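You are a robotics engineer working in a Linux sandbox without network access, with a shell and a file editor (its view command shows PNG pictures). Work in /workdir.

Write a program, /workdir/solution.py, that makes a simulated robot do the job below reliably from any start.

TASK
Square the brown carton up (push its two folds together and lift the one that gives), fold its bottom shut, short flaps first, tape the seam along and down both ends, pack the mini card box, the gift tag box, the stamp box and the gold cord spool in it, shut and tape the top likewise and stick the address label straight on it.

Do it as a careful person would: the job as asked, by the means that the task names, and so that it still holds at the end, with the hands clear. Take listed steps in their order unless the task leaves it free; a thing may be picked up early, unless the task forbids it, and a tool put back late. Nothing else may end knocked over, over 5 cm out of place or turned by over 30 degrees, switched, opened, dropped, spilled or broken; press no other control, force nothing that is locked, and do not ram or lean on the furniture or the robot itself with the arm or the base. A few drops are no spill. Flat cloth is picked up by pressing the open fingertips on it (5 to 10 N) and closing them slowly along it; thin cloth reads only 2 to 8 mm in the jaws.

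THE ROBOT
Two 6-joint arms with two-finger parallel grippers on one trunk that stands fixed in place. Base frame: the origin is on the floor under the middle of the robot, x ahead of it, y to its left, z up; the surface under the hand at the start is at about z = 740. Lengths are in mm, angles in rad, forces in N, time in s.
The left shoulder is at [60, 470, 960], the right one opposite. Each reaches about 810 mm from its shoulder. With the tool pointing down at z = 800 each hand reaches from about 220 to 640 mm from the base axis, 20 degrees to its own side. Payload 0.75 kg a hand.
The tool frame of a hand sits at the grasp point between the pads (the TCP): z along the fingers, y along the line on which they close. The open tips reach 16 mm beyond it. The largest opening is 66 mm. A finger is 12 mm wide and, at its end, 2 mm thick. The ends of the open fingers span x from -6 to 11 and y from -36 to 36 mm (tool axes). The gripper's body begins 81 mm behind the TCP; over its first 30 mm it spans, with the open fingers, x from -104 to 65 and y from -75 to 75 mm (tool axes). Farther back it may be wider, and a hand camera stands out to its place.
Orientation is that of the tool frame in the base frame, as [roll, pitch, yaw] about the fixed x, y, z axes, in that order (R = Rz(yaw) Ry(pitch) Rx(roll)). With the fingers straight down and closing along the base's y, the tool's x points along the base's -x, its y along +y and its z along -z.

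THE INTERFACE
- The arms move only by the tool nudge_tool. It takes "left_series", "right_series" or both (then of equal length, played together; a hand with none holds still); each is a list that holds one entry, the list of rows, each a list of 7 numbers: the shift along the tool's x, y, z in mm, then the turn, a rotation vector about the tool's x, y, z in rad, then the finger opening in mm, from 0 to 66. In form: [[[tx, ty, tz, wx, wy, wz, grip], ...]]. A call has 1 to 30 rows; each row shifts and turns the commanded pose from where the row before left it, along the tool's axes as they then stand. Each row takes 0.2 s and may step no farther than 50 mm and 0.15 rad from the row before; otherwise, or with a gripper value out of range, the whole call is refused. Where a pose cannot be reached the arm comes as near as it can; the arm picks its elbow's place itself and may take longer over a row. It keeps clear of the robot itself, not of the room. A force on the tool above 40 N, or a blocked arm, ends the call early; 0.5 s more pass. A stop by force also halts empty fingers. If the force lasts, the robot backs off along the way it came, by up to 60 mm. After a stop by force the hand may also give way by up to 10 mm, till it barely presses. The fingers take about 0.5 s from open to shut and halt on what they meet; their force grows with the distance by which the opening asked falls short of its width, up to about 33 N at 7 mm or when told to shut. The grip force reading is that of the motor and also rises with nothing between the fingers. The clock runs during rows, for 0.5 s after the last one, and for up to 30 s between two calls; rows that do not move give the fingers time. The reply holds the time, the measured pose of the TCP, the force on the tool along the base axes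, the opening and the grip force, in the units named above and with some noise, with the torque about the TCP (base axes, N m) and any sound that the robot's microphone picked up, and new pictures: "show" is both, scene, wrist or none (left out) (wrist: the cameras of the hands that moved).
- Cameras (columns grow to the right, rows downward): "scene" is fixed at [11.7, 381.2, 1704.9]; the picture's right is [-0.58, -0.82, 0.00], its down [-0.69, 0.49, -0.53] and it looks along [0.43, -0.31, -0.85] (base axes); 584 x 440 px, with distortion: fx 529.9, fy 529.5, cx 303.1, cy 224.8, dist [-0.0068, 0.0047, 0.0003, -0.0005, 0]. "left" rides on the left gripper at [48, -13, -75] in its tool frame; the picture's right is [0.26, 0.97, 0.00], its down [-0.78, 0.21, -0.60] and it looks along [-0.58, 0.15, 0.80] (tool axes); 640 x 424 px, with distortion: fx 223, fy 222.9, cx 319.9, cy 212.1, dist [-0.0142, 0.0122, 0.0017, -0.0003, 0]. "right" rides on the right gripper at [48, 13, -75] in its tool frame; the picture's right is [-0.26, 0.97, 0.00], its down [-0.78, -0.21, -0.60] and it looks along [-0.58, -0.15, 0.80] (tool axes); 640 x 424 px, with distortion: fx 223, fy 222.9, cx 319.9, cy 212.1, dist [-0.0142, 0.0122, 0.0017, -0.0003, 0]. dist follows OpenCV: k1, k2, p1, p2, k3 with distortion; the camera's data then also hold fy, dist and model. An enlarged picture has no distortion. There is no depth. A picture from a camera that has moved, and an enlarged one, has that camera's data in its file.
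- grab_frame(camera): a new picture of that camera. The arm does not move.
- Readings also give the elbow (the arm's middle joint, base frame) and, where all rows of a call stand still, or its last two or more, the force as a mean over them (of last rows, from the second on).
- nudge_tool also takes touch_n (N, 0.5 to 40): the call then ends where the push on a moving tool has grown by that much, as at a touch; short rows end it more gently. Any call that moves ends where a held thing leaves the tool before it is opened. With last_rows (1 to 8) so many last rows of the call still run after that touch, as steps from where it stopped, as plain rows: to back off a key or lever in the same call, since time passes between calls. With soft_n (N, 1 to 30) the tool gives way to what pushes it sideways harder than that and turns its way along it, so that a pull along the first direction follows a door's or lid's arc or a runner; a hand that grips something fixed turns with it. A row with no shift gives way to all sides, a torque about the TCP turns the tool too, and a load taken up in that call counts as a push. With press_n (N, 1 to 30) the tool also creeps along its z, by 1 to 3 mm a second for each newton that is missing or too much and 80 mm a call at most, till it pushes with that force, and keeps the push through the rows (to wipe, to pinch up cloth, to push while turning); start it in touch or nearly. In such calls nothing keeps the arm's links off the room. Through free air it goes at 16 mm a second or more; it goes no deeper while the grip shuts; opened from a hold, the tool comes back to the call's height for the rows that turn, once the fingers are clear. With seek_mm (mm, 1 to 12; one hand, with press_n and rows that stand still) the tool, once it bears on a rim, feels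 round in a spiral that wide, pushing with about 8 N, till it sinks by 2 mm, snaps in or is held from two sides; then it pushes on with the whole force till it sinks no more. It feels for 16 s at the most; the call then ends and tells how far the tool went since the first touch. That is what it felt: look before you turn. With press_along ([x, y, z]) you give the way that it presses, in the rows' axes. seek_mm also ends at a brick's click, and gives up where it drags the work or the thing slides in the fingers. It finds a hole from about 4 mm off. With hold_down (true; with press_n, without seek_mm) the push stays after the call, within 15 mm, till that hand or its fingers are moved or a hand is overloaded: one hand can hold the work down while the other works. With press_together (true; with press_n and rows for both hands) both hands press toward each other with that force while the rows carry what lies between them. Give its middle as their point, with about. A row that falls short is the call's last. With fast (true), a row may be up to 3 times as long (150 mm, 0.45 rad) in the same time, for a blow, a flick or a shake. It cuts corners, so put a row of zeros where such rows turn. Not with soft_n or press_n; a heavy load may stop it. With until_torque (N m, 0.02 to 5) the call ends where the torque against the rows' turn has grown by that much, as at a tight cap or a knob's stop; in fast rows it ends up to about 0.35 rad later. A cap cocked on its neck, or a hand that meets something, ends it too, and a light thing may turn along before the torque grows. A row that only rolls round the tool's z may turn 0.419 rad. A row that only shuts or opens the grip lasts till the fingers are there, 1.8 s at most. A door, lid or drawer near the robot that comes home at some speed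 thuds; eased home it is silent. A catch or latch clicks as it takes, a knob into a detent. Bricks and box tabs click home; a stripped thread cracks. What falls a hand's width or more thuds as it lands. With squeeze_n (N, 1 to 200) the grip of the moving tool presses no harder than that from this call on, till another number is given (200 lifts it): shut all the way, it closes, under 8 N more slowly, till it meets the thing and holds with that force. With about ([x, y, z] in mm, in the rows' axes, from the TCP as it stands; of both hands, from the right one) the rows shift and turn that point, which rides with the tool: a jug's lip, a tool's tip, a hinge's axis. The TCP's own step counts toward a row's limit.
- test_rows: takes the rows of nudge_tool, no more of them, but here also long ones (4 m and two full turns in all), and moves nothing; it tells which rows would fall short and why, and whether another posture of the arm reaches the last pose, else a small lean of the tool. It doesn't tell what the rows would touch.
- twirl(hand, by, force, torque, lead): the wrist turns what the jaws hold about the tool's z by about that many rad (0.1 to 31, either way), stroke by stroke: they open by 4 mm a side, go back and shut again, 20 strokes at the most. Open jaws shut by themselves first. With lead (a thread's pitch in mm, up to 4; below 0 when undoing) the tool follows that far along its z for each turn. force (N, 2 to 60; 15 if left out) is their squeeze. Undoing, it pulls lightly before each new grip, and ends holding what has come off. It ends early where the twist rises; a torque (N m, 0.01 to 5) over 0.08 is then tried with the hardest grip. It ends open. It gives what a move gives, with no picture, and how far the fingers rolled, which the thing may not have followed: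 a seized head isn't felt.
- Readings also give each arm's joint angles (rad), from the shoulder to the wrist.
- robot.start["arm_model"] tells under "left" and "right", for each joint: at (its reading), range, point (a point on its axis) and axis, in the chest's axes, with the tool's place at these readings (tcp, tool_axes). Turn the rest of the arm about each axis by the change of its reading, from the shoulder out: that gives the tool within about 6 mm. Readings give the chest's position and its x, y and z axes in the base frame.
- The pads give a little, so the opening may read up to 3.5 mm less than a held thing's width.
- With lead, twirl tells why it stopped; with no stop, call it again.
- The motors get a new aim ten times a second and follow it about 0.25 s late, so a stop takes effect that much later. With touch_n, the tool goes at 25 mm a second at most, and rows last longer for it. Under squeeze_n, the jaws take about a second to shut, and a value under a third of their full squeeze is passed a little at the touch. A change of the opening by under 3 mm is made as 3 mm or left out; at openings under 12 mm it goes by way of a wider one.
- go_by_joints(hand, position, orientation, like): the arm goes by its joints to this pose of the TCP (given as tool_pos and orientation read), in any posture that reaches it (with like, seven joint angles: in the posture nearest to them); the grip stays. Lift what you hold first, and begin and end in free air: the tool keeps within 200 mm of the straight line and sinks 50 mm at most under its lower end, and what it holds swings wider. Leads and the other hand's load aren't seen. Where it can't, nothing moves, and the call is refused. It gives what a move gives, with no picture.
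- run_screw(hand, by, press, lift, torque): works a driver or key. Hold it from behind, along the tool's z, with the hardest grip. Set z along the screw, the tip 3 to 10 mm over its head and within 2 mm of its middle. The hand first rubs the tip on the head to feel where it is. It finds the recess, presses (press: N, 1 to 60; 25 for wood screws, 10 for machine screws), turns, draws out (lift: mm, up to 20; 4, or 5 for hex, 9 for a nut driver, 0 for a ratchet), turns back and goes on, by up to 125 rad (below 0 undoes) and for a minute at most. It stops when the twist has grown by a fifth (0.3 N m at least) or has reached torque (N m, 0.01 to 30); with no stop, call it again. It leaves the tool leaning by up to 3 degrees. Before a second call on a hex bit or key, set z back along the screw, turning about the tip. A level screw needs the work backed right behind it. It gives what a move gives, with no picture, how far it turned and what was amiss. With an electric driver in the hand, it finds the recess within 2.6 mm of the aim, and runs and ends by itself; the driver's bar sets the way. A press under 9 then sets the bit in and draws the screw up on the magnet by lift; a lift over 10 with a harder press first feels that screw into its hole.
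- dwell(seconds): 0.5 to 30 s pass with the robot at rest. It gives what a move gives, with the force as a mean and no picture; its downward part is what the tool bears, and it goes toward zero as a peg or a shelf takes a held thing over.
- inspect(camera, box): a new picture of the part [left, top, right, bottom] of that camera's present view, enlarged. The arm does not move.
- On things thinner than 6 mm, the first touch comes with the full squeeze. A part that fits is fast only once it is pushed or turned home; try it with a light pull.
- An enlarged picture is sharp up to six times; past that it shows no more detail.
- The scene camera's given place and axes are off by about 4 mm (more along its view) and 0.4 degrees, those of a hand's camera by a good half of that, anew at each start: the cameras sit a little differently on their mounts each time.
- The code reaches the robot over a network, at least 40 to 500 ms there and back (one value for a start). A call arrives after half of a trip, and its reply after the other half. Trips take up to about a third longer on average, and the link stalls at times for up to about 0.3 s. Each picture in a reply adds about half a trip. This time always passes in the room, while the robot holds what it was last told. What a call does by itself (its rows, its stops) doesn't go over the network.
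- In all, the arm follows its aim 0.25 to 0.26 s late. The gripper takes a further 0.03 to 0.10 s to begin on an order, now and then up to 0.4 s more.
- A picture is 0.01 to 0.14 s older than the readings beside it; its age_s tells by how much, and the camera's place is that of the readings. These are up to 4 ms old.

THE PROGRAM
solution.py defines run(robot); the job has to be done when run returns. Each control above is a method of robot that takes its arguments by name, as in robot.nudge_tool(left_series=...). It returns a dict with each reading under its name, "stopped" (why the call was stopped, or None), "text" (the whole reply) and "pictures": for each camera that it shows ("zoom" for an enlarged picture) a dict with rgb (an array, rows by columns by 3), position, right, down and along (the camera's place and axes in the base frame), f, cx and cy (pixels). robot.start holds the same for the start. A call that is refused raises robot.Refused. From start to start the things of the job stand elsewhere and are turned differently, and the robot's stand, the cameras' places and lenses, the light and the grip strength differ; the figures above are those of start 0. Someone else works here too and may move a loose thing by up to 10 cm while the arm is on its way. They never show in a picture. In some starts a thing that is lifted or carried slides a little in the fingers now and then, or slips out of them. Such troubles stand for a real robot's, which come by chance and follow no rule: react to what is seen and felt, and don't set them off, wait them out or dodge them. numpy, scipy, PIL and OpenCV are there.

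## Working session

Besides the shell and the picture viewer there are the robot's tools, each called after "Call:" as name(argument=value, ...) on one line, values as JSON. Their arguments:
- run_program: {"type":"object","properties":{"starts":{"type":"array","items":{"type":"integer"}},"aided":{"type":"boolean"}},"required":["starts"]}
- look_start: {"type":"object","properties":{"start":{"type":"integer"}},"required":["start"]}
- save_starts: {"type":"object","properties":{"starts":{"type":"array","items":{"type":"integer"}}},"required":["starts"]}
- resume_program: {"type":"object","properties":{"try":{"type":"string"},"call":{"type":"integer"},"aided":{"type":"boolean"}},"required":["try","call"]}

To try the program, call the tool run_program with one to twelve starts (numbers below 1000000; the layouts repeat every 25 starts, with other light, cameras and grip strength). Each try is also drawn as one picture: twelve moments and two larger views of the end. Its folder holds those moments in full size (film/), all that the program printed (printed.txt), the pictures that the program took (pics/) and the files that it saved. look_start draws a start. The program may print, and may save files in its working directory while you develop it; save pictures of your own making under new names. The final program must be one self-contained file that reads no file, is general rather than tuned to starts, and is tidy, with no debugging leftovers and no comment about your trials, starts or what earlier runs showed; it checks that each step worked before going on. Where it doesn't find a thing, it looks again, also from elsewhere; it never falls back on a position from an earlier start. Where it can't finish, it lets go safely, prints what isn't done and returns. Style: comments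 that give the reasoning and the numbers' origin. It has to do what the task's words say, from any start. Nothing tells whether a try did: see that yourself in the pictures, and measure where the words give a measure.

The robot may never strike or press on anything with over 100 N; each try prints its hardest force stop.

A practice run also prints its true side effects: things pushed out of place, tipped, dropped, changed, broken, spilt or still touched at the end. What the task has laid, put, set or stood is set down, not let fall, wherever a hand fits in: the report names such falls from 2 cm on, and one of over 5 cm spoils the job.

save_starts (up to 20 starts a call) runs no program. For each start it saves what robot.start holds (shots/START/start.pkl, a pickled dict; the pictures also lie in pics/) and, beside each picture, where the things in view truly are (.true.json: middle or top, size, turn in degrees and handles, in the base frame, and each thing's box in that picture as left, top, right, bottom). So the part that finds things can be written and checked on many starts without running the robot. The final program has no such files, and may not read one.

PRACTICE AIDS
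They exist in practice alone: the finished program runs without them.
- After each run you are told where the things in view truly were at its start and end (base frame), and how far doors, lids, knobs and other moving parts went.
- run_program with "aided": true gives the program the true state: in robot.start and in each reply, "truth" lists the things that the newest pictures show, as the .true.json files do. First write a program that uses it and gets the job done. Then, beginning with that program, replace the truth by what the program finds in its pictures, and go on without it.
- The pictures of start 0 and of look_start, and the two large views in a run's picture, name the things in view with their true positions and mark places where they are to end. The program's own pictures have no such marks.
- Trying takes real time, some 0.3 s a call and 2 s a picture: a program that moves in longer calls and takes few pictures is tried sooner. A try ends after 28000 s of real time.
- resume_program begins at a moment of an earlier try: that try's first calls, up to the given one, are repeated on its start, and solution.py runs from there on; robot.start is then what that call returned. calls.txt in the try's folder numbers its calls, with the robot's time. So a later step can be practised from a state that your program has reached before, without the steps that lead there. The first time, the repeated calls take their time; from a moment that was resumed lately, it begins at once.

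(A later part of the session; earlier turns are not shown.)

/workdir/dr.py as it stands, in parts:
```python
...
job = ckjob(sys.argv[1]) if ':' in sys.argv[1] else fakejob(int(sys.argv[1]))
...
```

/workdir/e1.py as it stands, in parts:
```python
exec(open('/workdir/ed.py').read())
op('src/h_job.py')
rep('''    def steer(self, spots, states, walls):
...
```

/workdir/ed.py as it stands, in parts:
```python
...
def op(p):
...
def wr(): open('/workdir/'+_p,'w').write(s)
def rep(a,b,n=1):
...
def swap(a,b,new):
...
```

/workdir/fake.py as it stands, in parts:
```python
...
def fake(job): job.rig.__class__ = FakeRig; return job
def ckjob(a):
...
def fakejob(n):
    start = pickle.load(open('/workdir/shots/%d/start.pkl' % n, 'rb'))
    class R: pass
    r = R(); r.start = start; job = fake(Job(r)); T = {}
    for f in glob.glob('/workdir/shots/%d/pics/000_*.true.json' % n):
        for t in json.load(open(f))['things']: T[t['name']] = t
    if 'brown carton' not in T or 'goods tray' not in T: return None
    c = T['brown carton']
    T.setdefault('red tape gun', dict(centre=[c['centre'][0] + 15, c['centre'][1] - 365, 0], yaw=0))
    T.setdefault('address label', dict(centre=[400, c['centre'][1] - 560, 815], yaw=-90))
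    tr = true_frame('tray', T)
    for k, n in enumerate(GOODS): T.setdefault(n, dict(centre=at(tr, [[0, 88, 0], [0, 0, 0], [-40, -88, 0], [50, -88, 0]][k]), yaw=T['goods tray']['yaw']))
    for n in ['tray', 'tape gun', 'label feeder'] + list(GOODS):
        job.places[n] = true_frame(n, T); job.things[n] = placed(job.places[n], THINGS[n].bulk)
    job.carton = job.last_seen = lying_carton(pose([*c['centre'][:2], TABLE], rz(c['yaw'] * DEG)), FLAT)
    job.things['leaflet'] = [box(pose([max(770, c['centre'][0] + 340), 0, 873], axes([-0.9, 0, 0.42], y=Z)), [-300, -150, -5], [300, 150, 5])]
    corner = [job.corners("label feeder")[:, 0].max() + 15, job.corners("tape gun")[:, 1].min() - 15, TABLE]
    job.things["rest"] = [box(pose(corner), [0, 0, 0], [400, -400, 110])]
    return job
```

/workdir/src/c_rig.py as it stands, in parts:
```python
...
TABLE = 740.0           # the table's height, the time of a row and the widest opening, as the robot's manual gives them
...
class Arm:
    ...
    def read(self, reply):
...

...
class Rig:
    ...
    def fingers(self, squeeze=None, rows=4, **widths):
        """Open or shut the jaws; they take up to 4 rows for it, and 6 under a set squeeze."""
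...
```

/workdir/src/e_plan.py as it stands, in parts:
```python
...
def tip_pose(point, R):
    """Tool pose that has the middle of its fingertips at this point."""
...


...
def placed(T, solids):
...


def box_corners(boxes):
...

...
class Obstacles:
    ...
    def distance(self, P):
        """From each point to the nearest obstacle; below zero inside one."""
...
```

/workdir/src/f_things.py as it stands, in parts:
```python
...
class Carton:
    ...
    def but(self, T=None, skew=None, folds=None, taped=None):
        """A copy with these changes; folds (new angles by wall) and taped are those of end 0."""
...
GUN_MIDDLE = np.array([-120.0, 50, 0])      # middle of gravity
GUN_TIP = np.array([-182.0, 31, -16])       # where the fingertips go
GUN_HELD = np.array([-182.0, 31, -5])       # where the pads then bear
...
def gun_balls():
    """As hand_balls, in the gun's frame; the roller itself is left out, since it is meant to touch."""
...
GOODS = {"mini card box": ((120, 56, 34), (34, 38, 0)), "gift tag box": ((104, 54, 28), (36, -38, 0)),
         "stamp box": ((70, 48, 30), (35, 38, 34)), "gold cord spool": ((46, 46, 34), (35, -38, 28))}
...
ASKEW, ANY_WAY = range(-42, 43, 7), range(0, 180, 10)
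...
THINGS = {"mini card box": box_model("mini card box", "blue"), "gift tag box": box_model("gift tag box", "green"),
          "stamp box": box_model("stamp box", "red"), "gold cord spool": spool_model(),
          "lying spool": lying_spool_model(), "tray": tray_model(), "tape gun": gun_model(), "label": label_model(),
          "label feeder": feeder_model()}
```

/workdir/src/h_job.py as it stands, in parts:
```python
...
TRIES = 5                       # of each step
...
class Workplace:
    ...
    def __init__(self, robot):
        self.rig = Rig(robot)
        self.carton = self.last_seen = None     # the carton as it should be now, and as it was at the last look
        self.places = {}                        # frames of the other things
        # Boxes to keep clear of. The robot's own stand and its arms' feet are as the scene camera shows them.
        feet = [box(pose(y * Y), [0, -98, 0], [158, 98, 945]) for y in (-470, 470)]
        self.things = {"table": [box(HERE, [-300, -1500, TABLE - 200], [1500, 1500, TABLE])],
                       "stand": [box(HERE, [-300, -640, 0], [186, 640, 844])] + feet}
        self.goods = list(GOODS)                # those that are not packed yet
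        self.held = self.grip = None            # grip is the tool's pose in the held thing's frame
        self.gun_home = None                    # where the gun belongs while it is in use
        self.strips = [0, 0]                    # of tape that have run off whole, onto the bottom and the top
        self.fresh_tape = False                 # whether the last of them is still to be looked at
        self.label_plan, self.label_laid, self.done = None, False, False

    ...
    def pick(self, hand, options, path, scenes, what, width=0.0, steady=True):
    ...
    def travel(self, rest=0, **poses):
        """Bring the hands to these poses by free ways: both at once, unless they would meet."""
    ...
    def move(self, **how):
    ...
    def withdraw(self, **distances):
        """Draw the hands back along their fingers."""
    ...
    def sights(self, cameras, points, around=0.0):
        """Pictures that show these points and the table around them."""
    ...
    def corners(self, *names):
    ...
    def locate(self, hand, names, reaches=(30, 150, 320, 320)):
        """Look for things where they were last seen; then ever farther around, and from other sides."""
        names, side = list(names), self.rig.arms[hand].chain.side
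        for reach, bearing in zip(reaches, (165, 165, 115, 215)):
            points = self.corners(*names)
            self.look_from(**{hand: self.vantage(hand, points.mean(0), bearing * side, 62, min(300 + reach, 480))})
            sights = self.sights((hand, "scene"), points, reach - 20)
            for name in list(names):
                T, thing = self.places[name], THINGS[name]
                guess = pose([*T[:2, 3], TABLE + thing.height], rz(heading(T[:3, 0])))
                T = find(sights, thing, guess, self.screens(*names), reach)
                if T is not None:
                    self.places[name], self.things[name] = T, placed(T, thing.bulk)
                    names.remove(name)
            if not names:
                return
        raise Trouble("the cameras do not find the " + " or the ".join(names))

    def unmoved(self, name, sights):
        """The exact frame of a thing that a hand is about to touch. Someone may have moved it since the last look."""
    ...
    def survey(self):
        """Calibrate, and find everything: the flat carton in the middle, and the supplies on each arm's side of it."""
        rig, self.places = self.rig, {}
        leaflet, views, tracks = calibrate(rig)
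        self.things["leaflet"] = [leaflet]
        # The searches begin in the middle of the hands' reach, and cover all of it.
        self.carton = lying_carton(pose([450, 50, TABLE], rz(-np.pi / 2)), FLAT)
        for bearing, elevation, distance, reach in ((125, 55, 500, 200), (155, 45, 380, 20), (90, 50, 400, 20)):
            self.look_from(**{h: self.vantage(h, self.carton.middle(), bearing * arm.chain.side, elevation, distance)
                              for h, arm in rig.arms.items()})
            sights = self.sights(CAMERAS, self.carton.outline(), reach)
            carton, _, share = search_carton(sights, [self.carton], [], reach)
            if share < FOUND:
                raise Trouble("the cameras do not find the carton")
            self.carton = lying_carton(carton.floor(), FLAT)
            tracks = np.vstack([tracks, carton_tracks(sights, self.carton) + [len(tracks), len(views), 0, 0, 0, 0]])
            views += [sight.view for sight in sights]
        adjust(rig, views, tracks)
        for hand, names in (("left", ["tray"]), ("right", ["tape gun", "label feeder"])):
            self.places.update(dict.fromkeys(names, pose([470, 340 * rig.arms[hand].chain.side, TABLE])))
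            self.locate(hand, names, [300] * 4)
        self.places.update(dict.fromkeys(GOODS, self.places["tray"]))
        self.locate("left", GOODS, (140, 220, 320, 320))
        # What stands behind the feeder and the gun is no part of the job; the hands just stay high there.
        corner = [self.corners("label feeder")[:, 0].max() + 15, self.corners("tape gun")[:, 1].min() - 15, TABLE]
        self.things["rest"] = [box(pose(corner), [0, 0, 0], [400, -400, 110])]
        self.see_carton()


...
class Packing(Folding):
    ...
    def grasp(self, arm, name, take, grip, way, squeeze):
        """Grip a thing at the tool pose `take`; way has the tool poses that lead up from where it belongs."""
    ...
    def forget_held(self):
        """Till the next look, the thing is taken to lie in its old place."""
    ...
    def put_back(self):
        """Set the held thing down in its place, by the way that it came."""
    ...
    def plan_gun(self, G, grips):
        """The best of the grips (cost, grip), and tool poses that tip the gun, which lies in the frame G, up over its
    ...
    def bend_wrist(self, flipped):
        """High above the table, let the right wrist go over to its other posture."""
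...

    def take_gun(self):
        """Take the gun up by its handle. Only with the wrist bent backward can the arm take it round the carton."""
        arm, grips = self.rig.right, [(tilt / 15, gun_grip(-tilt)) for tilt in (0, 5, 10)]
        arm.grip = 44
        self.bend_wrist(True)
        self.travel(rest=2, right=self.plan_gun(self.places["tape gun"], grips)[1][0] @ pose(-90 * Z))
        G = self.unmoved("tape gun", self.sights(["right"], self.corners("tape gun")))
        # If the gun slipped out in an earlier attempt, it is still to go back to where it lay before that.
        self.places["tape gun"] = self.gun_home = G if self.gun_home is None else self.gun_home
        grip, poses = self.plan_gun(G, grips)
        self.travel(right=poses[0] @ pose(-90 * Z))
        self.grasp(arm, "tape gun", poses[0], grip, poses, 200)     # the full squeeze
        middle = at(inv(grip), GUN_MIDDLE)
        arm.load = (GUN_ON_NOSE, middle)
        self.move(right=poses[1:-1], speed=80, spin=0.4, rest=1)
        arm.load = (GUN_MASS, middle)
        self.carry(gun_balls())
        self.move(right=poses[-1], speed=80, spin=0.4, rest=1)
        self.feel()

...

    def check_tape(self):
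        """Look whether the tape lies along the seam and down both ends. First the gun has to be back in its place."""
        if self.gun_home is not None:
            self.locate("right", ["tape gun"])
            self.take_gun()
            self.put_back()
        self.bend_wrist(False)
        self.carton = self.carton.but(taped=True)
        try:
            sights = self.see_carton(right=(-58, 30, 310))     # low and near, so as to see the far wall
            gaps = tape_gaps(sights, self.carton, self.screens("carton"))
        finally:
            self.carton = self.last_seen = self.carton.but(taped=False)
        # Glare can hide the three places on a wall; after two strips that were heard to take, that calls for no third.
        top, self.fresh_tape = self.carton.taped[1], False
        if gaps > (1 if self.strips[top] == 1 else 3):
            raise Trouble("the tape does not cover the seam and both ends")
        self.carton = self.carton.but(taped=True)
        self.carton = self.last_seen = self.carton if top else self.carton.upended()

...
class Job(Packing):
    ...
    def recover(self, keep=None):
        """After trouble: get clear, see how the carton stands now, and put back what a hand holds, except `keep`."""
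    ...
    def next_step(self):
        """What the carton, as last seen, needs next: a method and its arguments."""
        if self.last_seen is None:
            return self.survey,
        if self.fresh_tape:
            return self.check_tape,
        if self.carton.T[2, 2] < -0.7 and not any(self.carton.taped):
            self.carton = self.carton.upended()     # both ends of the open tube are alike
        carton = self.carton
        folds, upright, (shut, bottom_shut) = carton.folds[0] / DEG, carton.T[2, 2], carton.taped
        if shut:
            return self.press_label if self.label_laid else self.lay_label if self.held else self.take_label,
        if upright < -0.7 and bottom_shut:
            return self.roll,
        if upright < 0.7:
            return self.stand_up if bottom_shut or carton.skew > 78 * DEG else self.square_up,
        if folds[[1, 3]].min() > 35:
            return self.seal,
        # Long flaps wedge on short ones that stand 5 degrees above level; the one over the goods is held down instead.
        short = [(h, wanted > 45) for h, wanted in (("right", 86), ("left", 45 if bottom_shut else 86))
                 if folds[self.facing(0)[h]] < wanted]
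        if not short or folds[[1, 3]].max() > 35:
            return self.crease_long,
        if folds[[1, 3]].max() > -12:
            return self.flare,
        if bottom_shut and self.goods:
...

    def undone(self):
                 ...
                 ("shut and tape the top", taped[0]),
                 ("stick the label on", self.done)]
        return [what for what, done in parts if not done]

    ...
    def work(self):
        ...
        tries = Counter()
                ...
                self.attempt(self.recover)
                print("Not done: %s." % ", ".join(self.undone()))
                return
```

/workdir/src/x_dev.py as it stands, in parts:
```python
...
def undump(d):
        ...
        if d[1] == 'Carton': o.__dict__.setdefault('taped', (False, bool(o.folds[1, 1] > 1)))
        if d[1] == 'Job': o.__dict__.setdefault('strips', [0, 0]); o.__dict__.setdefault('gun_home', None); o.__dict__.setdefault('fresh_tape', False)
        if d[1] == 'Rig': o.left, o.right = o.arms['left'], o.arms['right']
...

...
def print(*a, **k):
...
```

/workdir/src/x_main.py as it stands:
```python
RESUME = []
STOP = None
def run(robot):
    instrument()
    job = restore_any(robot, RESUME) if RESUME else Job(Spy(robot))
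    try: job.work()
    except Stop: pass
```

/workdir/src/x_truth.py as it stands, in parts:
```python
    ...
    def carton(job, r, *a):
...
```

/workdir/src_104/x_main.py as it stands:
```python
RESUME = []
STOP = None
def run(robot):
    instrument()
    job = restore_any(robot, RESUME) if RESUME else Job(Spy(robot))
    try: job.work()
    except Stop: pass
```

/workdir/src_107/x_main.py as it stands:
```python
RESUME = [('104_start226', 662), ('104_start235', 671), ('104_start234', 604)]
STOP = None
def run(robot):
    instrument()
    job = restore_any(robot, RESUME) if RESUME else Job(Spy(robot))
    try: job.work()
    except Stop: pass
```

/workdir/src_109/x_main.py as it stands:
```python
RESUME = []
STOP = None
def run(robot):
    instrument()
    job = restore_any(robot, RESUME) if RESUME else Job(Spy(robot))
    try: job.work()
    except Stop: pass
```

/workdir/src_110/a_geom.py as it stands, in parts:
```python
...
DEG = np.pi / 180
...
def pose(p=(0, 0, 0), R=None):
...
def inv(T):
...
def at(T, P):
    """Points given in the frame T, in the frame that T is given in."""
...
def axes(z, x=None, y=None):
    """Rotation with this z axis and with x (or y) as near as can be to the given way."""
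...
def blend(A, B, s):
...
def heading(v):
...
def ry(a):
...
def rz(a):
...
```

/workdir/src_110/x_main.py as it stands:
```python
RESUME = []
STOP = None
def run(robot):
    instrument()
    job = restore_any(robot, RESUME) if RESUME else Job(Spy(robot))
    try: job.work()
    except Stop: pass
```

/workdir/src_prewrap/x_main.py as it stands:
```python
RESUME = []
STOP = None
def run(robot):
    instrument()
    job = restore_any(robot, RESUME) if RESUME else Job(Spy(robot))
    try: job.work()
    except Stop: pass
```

```bash
cd /workdir; cp -r src src_117; cat > /tmp/e.py <<'EOF'
exec(open('/workdir/ed.py').read())
op('src/h_job.py')
rep('''        self.gun_home = None                    # where the gun belongs while it is in use
''','''        self.gun_first = self.gun_home = None   # where the gun lay at first, and where it belongs while it is in use
        self.gun_tries = 0                      # at bringing it back after it has slipped out of the hand
''')
rep('''        """Look for things where they were last seen; then ever farther around, and from other sides."""''',
'''        """Look for things where they were last seen; then ever farther around, from other sides and turned any way."""''')
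rep('''                guess = pose([*T[:2, 3], TABLE + thing.height], rz(heading(T[:3, 0])))
''','''                if reach > 300 and thing.turns == ASKEW:
                    thing = thing._replace(turns=range(0, 360, 8))
                guess = pose([*T[:2, 3], TABLE + thing.height], rz(heading(T[:3, 0])))
''')
rep('''        self.places.update(dict.fromkeys(GOODS, self.places["tray"]))
''','''        self.gun_first = self.places["tape gun"]
        self.places.update(dict.fromkeys(GOODS, self.places["tray"]))
''')
rep('''    def take_gun(self):
''','''    def drag_gun(self):
        """Drag the lying gun by its handle toward where it lay at first, as far as its way is free."""
        arm, G, bulk = self.rig.right, self.places["tape gun"], THINGS["tape gun"].bulk
        self.bend_wrist(False)
        scene, middle = self.scene(without=["tape gun", "rest"]), pose(GUN_HELD)
        frames = [blend(G @ middle, self.gun_first @ middle, s) @ inv(middle) for s in np.linspace(0, 1, 9)]
        others = self.scene(without=["tape gun", "rest", "table"])
        room = np.array([others.distance(at(F, box_corners(bulk))).min() for F in frames])
        free = np.cumprod(room > min(room[0], 5) - 3).sum()

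        def dragging(choice):
            grip, count = choice
            return [G @ grip @ pose(-80 * Z)] + [F @ grip for F in frames[:count]]

        options = [((lean / 30) ** 2 + (-200 - x) / 80 + (len(frames) - count) / 2,
                    (tip_pose([x, *GUN_TIP[1:]], axes(ry(lean * DEG) @ -Z, y=side * Y)), count))
                   for x in range(-280, -199, 20) for lean in range(-40, 41, 10) for side in (1, -1)
                   for count in range(3, free + 1)]
        grip, count = self.pick("right", options, dragging, scene, "drag the tape gun", 44.0)
        before, take, *way = dragging((grip, count))
        arm.grip = 44
        self.travel(rest=2, right=before)
        self.unmoved("tape gun", self.sights(["right"], self.corners("tape gun")))
        self.grasp(arm, "tape gun", take, grip, [], 200)
        self.places["tape gun"] = frames[count - 1]
        self.forget_held()      # it stays on the table, so the hand may let go of it anywhere
        self.move(right=way, speed=60, spin=0.4, rest=2)
        self.rig.fingers(right=44)
        self.withdraw(right=90)

    def take_gun(self):
''')
rep('''        self.travel(rest=2, right=self.plan_gun(self.places["tape gun"], grips)[1][0] @ pose(-90 * Z))
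''','''        try:
            _, poses = self.plan_gun(self.places["tape gun"], grips)
        except Trouble:
            self.drag_gun()     # for the next attempt
            raise
        self.travel(rest=2, right=poses[0] @ pose(-90 * Z))
''')
swap('''    def check_tape(self):''','''        self.bend_wrist(False)
        self.carton = self.carton.but(taped=True)''','''    def return_gun(self):
        """Put the gun back in its place after it has slipped out of the hand on the way there."""
        self.gun_tries += 1
        self.locate("right", ["tape gun"])
        self.take_gun()
        self.put_back()

    def check_tape(self):
        """Look whether the tape lies along the seam and down both ends."""
''')
rep('''            return self.check_tape,
''','''            return self.check_tape if self.gun_home is None or self.gun_tries == TRIES else self.return_gun,
''')
rep('''                 ("stick the label on", self.done)]''','''                 ("put the tape gun back", self.gun_home is None),
                 ("stick the label on", self.done)]''')
rep('''                print("Not done: %s." % ", ".join(self.undone()))
                return''','''                break
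        if self.undone():
            print("Not done: %s." % ", ".join(self.undone()))''')
wr()
op('src/x_dev.py')
rep("o.__dict__.setdefault('fresh_tape', False)", "o.__dict__.setdefault('fresh_tape', False); o.__dict__.setdefault('gun_tries', 0); o.__dict__.setdefault('gun_first', o.gun_home if o.gun_home is not None else o.places.get('tape gun'))")
wr()
op('fake.py')
rep("    job.carton = job.last_seen = lying", "    job.gun_first = job.places['tape gun']\n    job.carton = job.last_seen = lying")
wr()
EOF
python3 /tmp/e.py; sh b.sh; python3 dr.py 117_307:694 4
```

```text
== return_gun () K[420. -13. 792.] hd -36 up[-0.  0. 57.] skew 92 F0[90,90,90,90] F1[90,90,90,90]
   pick look right 0.09 (-165,62,0)
   pick drag the tape gun right 0.33 (z[ 0.  0. -1.] y[0. 1. 0.],9)
   unmoved tape gun 1.00 [0. 0. 0.] 0.00
   grasp tape gun [0. 0. 0.] [-2. -3. -2.]
   grasp tape gun [0. 0. 0.] [-2. -3. -2.]
Trouble the right hand has no room to handle the tape gun
```

```bash
cd /workdir; sed -i 's/^RESUME = .*/RESUME = [("117_start307", 694)]/' src/x_main.py; sh b.sh; cat > mc_gun.py <<'EOF'
exec(open('/workdir/fake.py').read())
import io, contextlib
r = np.random.default_rng(int(sys.argv[2]))
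for k in range(int(sys.argv[3])):
    job = ckjob(sys.argv[1]); H = job.gun_home if job.gun_home is not None else job.places['tape gun']
    job.gun_home = job.gun_first = H
    others = job.scene(without=['tape gun', 'rest', 'table'])
    while True:
        d = r.normal(0, 110, 2); a = r.normal(0, 50)
        M = H @ pose(GUN_MIDDLE); G = pose(M[:3, 3] + [*d, 0], rz(a * DEG) @ M[:3, :3]) @ pose(-GUN_MIDDLE)
        if others.distance(at(G, box_corners(THINGS['tape gun'].bulk))).min() > 0 and others.distance(at(G, gun_balls()[:, :3])).min() > 12 and at(G, GUN_MIDDLE)[0] > 280: break
    job.places['tape gun'] = G; job.things['tape gun'] = placed(G, THINGS['tape gun'].bulk)
    out = []
    for t in range(4):
        buf = io.StringIO()
        with contextlib.redirect_stdout(buf):
            try: job.return_gun(); res = 'ok'
            except Trouble as e: res = str(e)[-28:]
        out.append(res + ('!!' if '!!' in buf.getvalue() else ''))
        if res == 'ok' or 'drag' in res: break
        with contextlib.redirect_stdout(buf):
            try: job.recover()
            except Trouble as e: out.append('REC ' + str(e))
    print(np.round(d), round(a), out, flush=True)
EOF
timeout 500 python3 mc_gun.py 117_307:673 0 25
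```

```text
[ 14. -15.] 32 ['ok']
[ 12. -59.] 18 ['ok']
[-139.  -69.] 2 ['ok']
[-81. -60.] -16 ['ok']
[-101.  -50.] 11 ['ok']
[-111.  -23.] -8 ['ok']
[59. 24.] 18 [' room to handle the tape gun', 'ok']
[-72. -14.] 39 ['ok']
[ 164. -138.] 76 ['no room to drag the tape gun']
[148.  86.] 13 [' room to handle the tape gun', 'ok']
[-133.   -0.] 33 ['ok']
[-142.   43.] 21 ['ok']
[  77. -130.] -33 [' room to handle the tape gun', 'ok']
[174. 145.] 32 [' room to handle the tape gun', 'ok']
[110. -68.] 91 ['no room to drag the tape gun']
[-145.  -73.] 47 [' room to handle the tape gun', 'ok']
[142. -83.] 84 ['no room to drag the tape gun']
[-141.  -78.] 31 ['ok']
[12. -8.] 10 ['ok']
[ 76. -83.] 71 ['no room to drag the tape gun']
[80. 93.] 58 [' room to handle the tape gun', 'ok']
[87. 93.] 4 ['ok']
[115. 154.] 58 [' room to handle the tape gun', 'ok']
[47. 41.] 19 ['ok']
[-32.   9.] -42 ['ok']
```

Call:
resume_program(try="117_start307", call=694, aided=true)

```text
start 307: the program ran to its end; ended at 1395 s after 106 calls; force stops 0; side effects: none; picture: runs/118_start307/film.png
truly, at the start (base frame, mm): brown carton middle [488.0, 144.0, 742.0], turned -83.0 degrees; mini card box middle [591.0, 432.0, 761.0], turned -74.0 degrees; brown carton inside top [444.0, 139.0, 823.0], turned -83.0 degrees; gift tag box middle [505.0, 405.0, 758.0], turned -79.0 degrees; stamp box middle [408.0, 431.0, 759.0], turned -72.0 degrees; gold cord spool middle [431.0, 338.0, 761.0], turned 104.0 degrees; address label middle [442.0, -415.0, 815.0], turned -101.0 degrees; brown carton back bottom flap middle [416.0, -26.0, 751.0], turned to 0.0 degrees (shut 90.0, open 0.0); brown carton right bottom flap middle [424.0, -55.0, 745.0], turned to -0.0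 degrees (shut 90.0, open 0.0); brown carton back wall middle [507.0, -15.0, 751.0], turned to 178.0 degrees (shut 90.0, open 0.0); brown carton front bottom flap middle [397.0, 133.0, 742.0], turned to 0.0 degrees (shut 90.0, open 0.0); brown carton right wall middle [511.0, -45.0, 745.0], turned to 2.0 degrees (shut 90.0, open 0.0); brown carton left bottom flap middle [398.0, 164.0, 748.0], turned to 0.0 degrees (shut 90.0, open 0.0); brown carton left wall middle [485.0, 174.0, 748.0], turned to 2.0 degrees (shut 90.0, open 0.0); goods tray middle [504.0, 410.0, 745.0], turned -76.0 degrees; red tape gun middle [489.0, -218.0, 769.0], turned 7.0 degrees
truly, at the end (base frame, mm): brown carton middle [464.0, 56.0, 792.0], turned -36.0 degrees; mini card box middle [419.0, 42.0, 764.0], turned -35.0 degrees; brown carton inside top [416.0, -10.0, 748.0], turned -36.0 degrees; gift tag box middle [370.0, -24.0, 761.0], turned -36.0 degrees; stamp box middle [416.0, 32.0, 796.0], turned -34.0 degrees; gold cord spool middle [370.0, -20.0, 792.0], turned 116.0 degrees; address label middle [394.0, -43.0, 845.0], turned 54.0 degrees; brown carton left top flap middle [362.0, 31.0, 839.0], turned to 89.9 degrees (shut 90.0, open 0.0); brown carton back top flap middle [397.0, -47.0, 843.0], turned to 90.2 degrees (shut 90.0, open 0.0); brown carton front top flap middle [440.0, 23.0, 843.0], turned to 90.2 degrees (shut 90.0, open 0.0); brown carton left wall middle [328.0, 53.0, 792.0], turned to 87.6 degrees (shut 90.0, open 0.0); brown carton back wall middle [373.0, -80.0, 792.0], turned to 92.4 degrees (shut 90.0, open 0.0); brown carton right top flap middle [476.0, -55.0, 838.0], turned to 92.3 degrees (shut 90.0, open 0.0); red tape gun middle [496.0, -224.0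, 769.0], turned 4.0 degrees; brown carton right wall middle [509.0, -77.0, 792.0], turned to 87.6 degrees (shut 90.0, open 0.0); brown carton left bottom flap middle [362.0, 31.0, 745.0], turned to 89.7 degrees (shut 90.0, open 0.0)
truly, parts that move: brown carton back bottom flap turns from 90 (shut) to 0 (open) degrees: 0 at the start, -42.6 to 90.4 on the way, 90 at the end; brown carton right bottom flap turns from 90 (shut) to 0 (open) degrees: -0 at the start, -0.1 to 154.6 on the way, 89.7 at the end; brown carton back wall turns from 90 (shut) to 0 (open) degrees: 178 at the start, 45 to 178 on the way, 92.4 at the end; brown carton front bottom flap turns from 90 (shut) to 0 (open) degrees: 0 at the start, -48.4 to 90.4 on the way, 90 at the end; brown carton right wall turns from 90 (shut) to 0 (open) degrees: 2 at the start, 2 to 135 on the way, 87.6 at the end; brown carton left bottom flap turns from 90 (shut) to 0 (open) degrees: 0 at the start, 0 to 151.6 on the way, 89.7 at the end; brown carton left wall turns from 90 (shut) to 0 (open) degrees: 2 at the start, 2 to 135 on the way, 87.6 at the end; brown carton back top flap turns from 90 (shut) to 0 (open) degrees: 0 at the start, -48.5 to 90.4 on the way, 90.2 at the end
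Trouble: the right hand has no room to handle the tape gun.
The carton is packed, taped and labelled; the label is 0.2 degrees off the seam.
```

```bash
cd /workdir; head -45 runs/118_start307/log.txt; cp src/main_std.txt src/x_main.py; grep -l "held thing left" runs/1[01]*/log.txt runs/110*/printed.txt | while read f; do echo $f; grep -B0 -A2 "A move ended early.*held thing" $f | grep -v "ended early" | head -6; done
```

```text
== 694 return_gun 
   pick look right 0.09 (-165,62,0)
located [698] tape [788 -366] -1 e[1 -5 1]
   pick drag the tape gun right 0.33 (z[ 0.  0. -1.] y[0. 1. 0.],9)
   unmoved tape gun 0.84 [ 0.  3. -0.] 0.11
   grasp tape gun [-1.  1. -4.] [ 2. -1.  3.]
   grasp tape gun [-1. -1. -3.] [1. 0. 3.]
Trouble: the right hand has no room to handle the tape gun.
   ['return_gun', 'take_gun', 'plan_gun', 'pick']
   strip 179.93 213.43
   strip 179.87 213.46
   strip 179.93 213.43
   strip 179.87 213.46
   seek 0.80
carton [719] K[421 -13 790] hd -36 up[0 0 57] skew 92 F0[90,90,90,90] err 4
   pick look left 0.00 (112,46,0)
   pick look right 0.07 (-112,46,0)
   strip 311.95 370.24
   fit 370.24 0.81
carton [724] K[420 -14 792] hd -36 up[0 0 57] skew 92 F0[90,90,90,90] err 5
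== 724 return_gun 
   pick look right 0.05 (-165,62,0)
located [728] tape [642 -268] 4 e[2 -3 1]
   pick handle the tape gun right 3.10 (z[ 0.  0. -1.] y[-0. -1.  0.],10,45,-15)
       #0 short -14 ball[ 56 13 -81] at[ 516 -274 849] strain 0.7[ 24 36 96 -167 -46 12]
   unmoved tape gun 0.86 [ 2. -0. -1.] 0.06
   pick handle the tape gun right 3.02 (z[ 0.  0. -1.] y[-0. -1.  0.],10,45,-15)
       #0 short -13 ball[ 56 13 -81] at[ 518 -274 848] strain 0.7[ 24 36 95 -167 -46 12]
   grasp tape gun [ 1. -0. -2.] [1. 1. 2.]
   grasp tape gun [ 1. -1. -1.] [-7. -3.  3.]
   pick handle the tape gun right 3.09 (z[ 0.  0. -1.] y[ 0. -1.  0.],10,45,-15)
       #0 short -18 ball[-16 71 -78] at[ 446 -331 834] strain 0.7[ 25 36 96 -167 -45 12]
== 744 check_tape 
   pick look left 0.00 (112,46,0)
   pick look right 0.28 (-68,30,0)
   fit 371.68 0.82
carton [751] K[421 -14 793] hd -37 up[0 0 57] skew 92 F0[90,90,90,90] err 6
     tape left 10 10 10 10 10 11 10 10 10 10 10 10 9 9 8 11 10 10 - - -
     tape right - - - 7 7 7 7 7 7 7 7 7 8 8 8 - - - 6 6 6
     tape scene 7 7 7 7 7 8 8 8 8 8 8 8 - - - - - - - - -
   tape TTTTTTTTTTTTTTTTTTTTT
   tails  far 0.41 90 near 0.80 78
== 751 take_label 
   pick look right 0.13 (-165,62,0)
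located [755] label [386 -406] -11 e[0 -2 -1]
runs/101_start203/log.txt
Trouble: an arm met something that it should not have.
   ['pack', 'move', 'ran']
runs/101_start205/log.txt
== 690 lay_label 
   pick look left 0.05 (120,50,0)
runs/101_start207/log.txt
Trouble: an arm met something that it should not have.
   ['seal', 'take_gun', 'move', 'ran']
runs/102_start212/log.txt
== 682 lay_label 
   pick look left 0.05 (120,50,0)
runs/104_start234/log.txt
Trouble: a move did not run through.
   ['pack', 'move', 'ran']
--
Trouble: a move did not run through.
   ['seal', 'take_gun', 'move', 'ran']
runs/106_start234/log.txt
Trouble: a move did not run through.
   ['seal', 'take_gun', 'move', 'ran']
--
Trouble: a move did not run through.
   ['seal', 'take_gun', 'move', 'ran']
runs/109_start257/log.txt
Trouble: a move did not run through.
   ['pack', 'move', 'ran']
runs/109_start259/log.txt
Trouble: a move did not run through.
   ['seal', 'take_gun', 'move', 'ran']
--
== 828 lay_label 
   pick look left 0.05 (120,50,0)
runs/114_start274/log.txt
Trouble: a move did not run through.
   ['flare', 'bend', 'move', 'ran']
runs/114_start277/log.txt
Trouble: a move did not run through.
   ['pack', 'travel', 'ran']
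--
Trouble: a move did not run through.
   ['pack', 'move', 'ran']
runs/117_start303/log.txt
Trouble: a move did not run through.
   ['pack', 'travel', 'ran']
runs/117_start307/log.txt
Trouble: a move did not run through.
   ['seal', 'put_back', 'travel', 'ran']
runs/110_start267/printed.txt
Trouble: a move did not run through.
The carton is packed, taped and labelled; the label is 0.3 degrees off the seam.
```

```bash
cd /workdir; sh b.sh; head -3 src/x_main.py; timeout 560 python3 dall.py 1 3 14 9 2>&1 | tail -8
```

```text
RESUME = []
STOP = None
def run(robot):
14: seal(13s) ok 23 steps 5193 rows
9: square_up(14s) ok 23 steps 5022 rows
```

Call:
run_program(starts=[310,311,312,313,314,315,316,317,318,319,320,321], aided=true)

```text
start 310: the program ran to its end; ended at 1431 s after 732 calls; force stops 0; side effects: none; picture: runs/119_start310/film.png
truly, at the start (base frame, mm): brown carton middle [498.0, 40.0, 742.0], turned -90.0 degrees; mini card box middle [588.0, 295.0, 761.0], turned -88.0 degrees; brown carton inside top [453.0, 40.0, 823.0], turned -90.0 degrees; gift tag box middle [498.0, 290.0, 758.0], turned -93.0 degrees; stamp box middle [410.0, 338.0, 759.0], turned -86.0 degrees; gold cord spool middle [410.0, 243.0, 761.0], turned 90.0 degrees; address label middle [447.0, -495.0, 815.0], turned -90.0 degrees; brown carton back bottom flap middle [407.0, -120.0, 751.0], turned to 0.0 degrees (shut 90.0, open 0.0); brown carton back wall middle [498.0, -120.0, 751.0], turned to 178.0 degrees (shut 90.0, open 0.0); brown carton front bottom flap middle [407.0, 40.0, 742.0], turned to 0.0 degrees (shut 90.0, open 0.0); brown carton left bottom flap middle [411.0, 70.0, 748.0], turned to 0.0 degrees (shut 90.0, open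 0.0); brown carton left wall middle [498.0, 70.0, 748.0], turned to 2.0 degrees (shut 90.0, open 0.0); brown carton back top flap middle [589.0, -120.0, 751.0], turned to 0.0 degrees (shut 90.0, open 0.0); goods tray middle [498.0, 295.0, 745.0], turned -90.0 degrees; brown carton front top flap middle [589.0, 40.0, 742.0], turned to 0.0 degrees (shut 90.0, open 0.0); brown carton left top flap middle [585.0, 70.0, 748.0], turned to 0.0 degrees (shut 90.0, open 0.0)
truly, at the end (base frame, mm): brown carton middle [462.0, 54.0, 792.0], turned -36.0 degrees; address label middle [394.0, -47.0, 845.0], turned -127.0 degrees; brown carton left top flap middle [360.0, 29.0, 839.0], turned to 89.9 degrees (shut 90.0, open 0.0); brown carton back top flap middle [395.0, -49.0, 843.0], turned to 90.2 degrees (shut 90.0, open 0.0); brown carton front top flap middle [439.0, 21.0, 843.0], turned to 90.2 degrees (shut 90.0, open 0.0); brown carton right top flap middle [474.0, -57.0, 839.0], turned to 90.1 degrees (shut 90.0, open 0.0); brown carton left wall middle [326.0, 51.0, 792.0], turned to 87.6 degrees (shut 90.0, open 0.0); brown carton back wall middle [371.0, -82.0, 792.0], turned to 92.4 degrees (shut 90.0, open 0.0); brown carton right wall middle [507.0, -80.0, 792.0], turned to 87.6 degrees (shut 90.0, open 0.0); goods tray middle [498.0, 295.0, 745.0], turned -90.0 degrees; red tape gun middle [521.0, -349.0, 769.0], turned -3.0 degrees; label feeder middle [473.0, -495.0, 777.0], turned -90.0 degrees
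truly, parts that move: brown carton back bottom flap turns from 90 (shut) to 0 (open) degrees: 0 at the start, -42.3 to 90.4 on the way, 90 at the end; brown carton back wall turns from 90 (shut) to 0 (open) degrees: 178 at the start, 45 to 178 on the way, 92.4 at the end; brown carton front bottom flap turns from 90 (shut) to 0 (open) degrees: 0 at the start, -48.4 to 90.3 on the way, 90 at the end; brown carton left bottom flap turns from 90 (shut) to 0 (open) degrees: 0 at the start, 0 to 151.4 on the way, 89.7 at the end; brown carton left wall turns from 90 (shut) to 0 (open) degrees: 2 at the start, 2 to 135 on the way, 87.6 at the end; brown carton back top flap turns from 90 (shut) to 0 (open) degrees: 0 at the start, -48.2 to 90.3 on the way, 90.2 at the end; brown carton front top flap turns from 90 (shut) to 0 (open) degrees: 0 at the start, -40.2 to 90.3 on the way, 90.2 at the end; brown carton left top flap turns from 90 (shut) to 0 (open) degrees: 0 at the start, 0 to 109.6 on the way, 89.9 at the end
The carton is packed, taped and labelled; the label is 0.6 degrees off the seam.

start 311: the program ran to its end; ended at 1575 s after 724 calls; force stops 0; side effects: none; picture: runs/119_start311/film.png
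truly, at the start (base frame, mm): brown carton middle [485.0, 12.0, 742.0], turned -89.0 degrees; mini card box middle [604.0, 282.0, 761.0], turned -86.0 degrees; brown carton inside top [441.0, 11.0, 823.0], turned -89.0 degrees; gift tag box middle [514.0, 274.0, 758.0], turned -91.0 degrees; stamp box middle [425.0, 319.0, 759.0], turned -84.0 degrees; gold cord spool middle [428.0, 224.0, 761.0], turned 92.0 degrees; address label middle [423.0, -536.0, 815.0], turned -72.0 degrees; brown carton back bottom flap middle [397.0, -150.0, 751.0], turned to 0.0 degrees (shut 90.0, open 0.0); brown carton right bottom flap middle [401.0, -180.0, 745.0], turned to -0.0 degrees (shut 90.0, open 0.0); brown carton front bottom flap middle [394.0, 10.0, 742.0], turned to 0.0 degrees (shut 90.0, open 0.0); brown carton left bottom flap middle [397.0, 40.0, 748.0], turned to 0.0 degrees (shut 90.0, open 0.0); brown carton back wall middle [488.0, -148.0, 751.0], turned to 178.0 degrees (shut 90.0, open 0.0); goods tray middle [514.0, 279.0, 745.0], turned -88.0 degrees; brown carton left wall middle [485.0, 42.0, 748.0], turned to 2.0 degrees (shut 90.0, open 0.0); brown carton back top flap middle [580.0, -146.0, 751.0], turned to 0.0 degrees (shut 90.0, open 0.0); red tape gun middle [482.0, -321.0, 769.0], turned 0.0 degrees
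truly, at the end (base frame, mm): brown carton middle [469.0, 58.0, 792.0], turned -36.0 degrees; address label middle [404.0, -42.0, 845.0], turned -126.0 degrees; brown carton left top flap middle [367.0, 33.0, 839.0], turned to 89.9 degrees (shut 90.0, open 0.0); brown carton back top flap middle [403.0, -45.0, 843.0], turned to 90.2 degrees (shut 90.0, open 0.0); brown carton front top flap middle [445.0, 25.0, 843.0], turned to 90.2 degrees (shut 90.0, open 0.0); brown carton left wall middle [333.0, 55.0, 792.0], turned to 87.7 degrees (shut 90.0, open 0.0); brown carton back wall middle [379.0, -79.0, 792.0], turned to 92.3 degrees (shut 90.0, open 0.0); brown carton right top flap middle [481.0, -53.0, 837.0], turned to 93.2 degrees (shut 90.0, open 0.0); brown carton right wall middle [515.0, -75.0, 792.0], turned to 87.7 degrees (shut 90.0, open 0.0); red tape gun middle [490.0, -331.0, 769.0], turned 1.0 degrees; goods tray middle [514.0, 279.0, 745.0], turned -88.0 degrees; label feeder middle [447.0, -528.0, 777.0], turned -72.0 degrees
truly, parts that move: brown carton back bottom flap turns from 90 (shut) to 0 (open) degrees: 0 at the start, -38.8 to 90.4 on the way, 90 at the end; brown carton right bottom flap turns from 90 (shut) to 0 (open) degrees: -0 at the start, -0.1 to 154.9 on the way, 89.7 at the end; brown carton front bottom flap turns from 90 (shut) to 0 (open) degrees: 0 at the start, -48.8 to 90.3 on the way, 90 at the end; brown carton left bottom flap turns from 90 (shut) to 0 (open) degrees: 0 at the start, 0 to 151.3 on the way, 89.7 at the end; brown carton back wall turns from 90 (shut) to 0 (open) degrees: 178 at the start, 45.3 to 178 on the way, 92.3 at the end; brown carton left wall turns from 90 (shut) to 0 (open) degrees: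 2 at the start, 2 to 134.7 on the way, 87.7 at the end; brown carton back top flap turns from 90 (shut) to 0 (open) degrees: 0 at the start, -48.6 to 90.4 on the way, 90.2 at the end; brown carton right wall turns from 90 (shut) to 0 (open) degrees: 2 at the start, 2 to 134.7 on the way, 87.7 at the end
The carton is packed, taped and labelled; the label is 0.1 degrees off the seam.

start 312: the program ran to its end; ended at 1284 s after 732 calls; force stops 0; side effects: none; picture: runs/119_start312/film.png
truly, at the start (base frame, mm): brown carton middle [423.0, 40.0, 742.0], turned -105.0 degrees; mini card box middle [572.0, 298.0, 761.0], turned -81.0 degrees; brown carton inside top [380.0, 51.0, 823.0], turned -105.0 degrees; gift tag box middle [483.0, 282.0, 758.0], turned -86.0 degrees; stamp box middle [390.0, 319.0, 759.0], turned -79.0 degrees; gold cord spool middle [402.0, 224.0, 761.0], turned 97.0 degrees; address label middle [377.0, -493.0, 815.0], turned -98.0 degrees; brown carton back bottom flap middle [293.0, -91.0, 751.0], turned to 0.0 degrees (shut 90.0, open 0.0); brown carton back wall middle [381.0, -115.0, 751.0], turned to 178.0 degrees (shut 90.0, open 0.0); brown carton back top flap middle [469.0, -138.0, 751.0], turned to 0.0 degrees (shut 90.0, open 0.0); brown carton front bottom flap middle [335.0, 64.0, 742.0], turned to 0.0 degrees (shut 90.0, open 0.0); goods tray middle [483.0, 287.0, 745.0], turned -83.0 degrees; brown carton left bottom flap middle [346.0, 92.0, 748.0], turned to 0.0 degrees (shut 90.0, open 0.0); brown carton left wall middle [431.0, 69.0, 748.0], turned to 2.0 degrees (shut 90.0, open 0.0); brown carton front top flap middle [511.0, 16.0, 742.0], turned to 0.0 degrees (shut 90.0, open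 0.0); brown carton left top flap middle [515.0, 46.0, 748.0], turned to 0.0 degrees (shut 90.0, open 0.0)
truly, at the end (base frame, mm): brown carton middle [461.0, 58.0, 792.0], turned -37.0 degrees; address label middle [388.0, -40.0, 845.0], turned 54.0 degrees; brown carton left top flap middle [359.0, 34.0, 839.0], turned to 90.0 degrees (shut 90.0, open 0.0); brown carton back top flap middle [393.0, -44.0, 843.0], turned to 90.3 degrees (shut 90.0, open 0.0); brown carton front top flap middle [437.0, 25.0, 843.0], turned to 90.2 degrees (shut 90.0, open 0.0); brown carton left wall middle [325.0, 57.0, 792.0], turned to 87.6 degrees (shut 90.0, open 0.0); brown carton right top flap middle [472.0, -53.0, 837.0], turned to 93.0 degrees (shut 90.0, open 0.0); brown carton back wall middle [369.0, -77.0, 792.0], turned to 92.4 degrees (shut 90.0, open 0.0); brown carton right wall middle [505.0, -76.0, 792.0], turned to 87.6 degrees (shut 90.0, open 0.0); red tape gun middle [457.0, -341.0, 769.0], turned -5.0 degrees; goods tray middle [483.0, 287.0, 745.0], turned -83.0 degrees; label feeder middle [403.0, -497.0, 777.0], turned -98.0 degrees
truly, parts that move: brown carton back bottom flap turns from 90 (shut) to 0 (open) degrees: 0 at the start, -39.1 to 90.4 on the way, 90 at the end; brown carton back wall turns from 90 (shut) to 0 (open) degrees: 178 at the start, 45 to 178 on the way, 92.4 at the end; brown carton back top flap turns from 90 (shut) to 0 (open) degrees: 0 at the start, -47.8 to 90.4 on the way, 90.3 at the end; brown carton front bottom flap turns from 90 (shut) to 0 (open) degrees: 0 at the start, -48.7 to 90.4 on the way, 90 at the end; brown carton left bottom flap turns from 90 (shut) to 0 (open) degrees: 0 at the start, 0 to 151.9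 on the way, 89.7 at the end; brown carton left wall turns from 90 (shut) to 0 (open) degrees: 2 at the start, 2 to 135 on the way, 87.6 at the end; brown carton front top flap turns from 90 (shut) to 0 (open) degrees: 0 at the start, -41.3 to 90.4 on the way, 90.2 at the end; brown carton left top flap turns from 90 (shut) to 0 (open) degrees: 0 at the start, 0 to 109.8 on the way, 90 at the end
The carton is packed, taped and labelled; the label is 0.2 degrees off the seam.

start 313: the program ran to its end; ended at 2073 s after 1042 calls; force stops 0; side effects: none; picture: runs/119_start313/film.png
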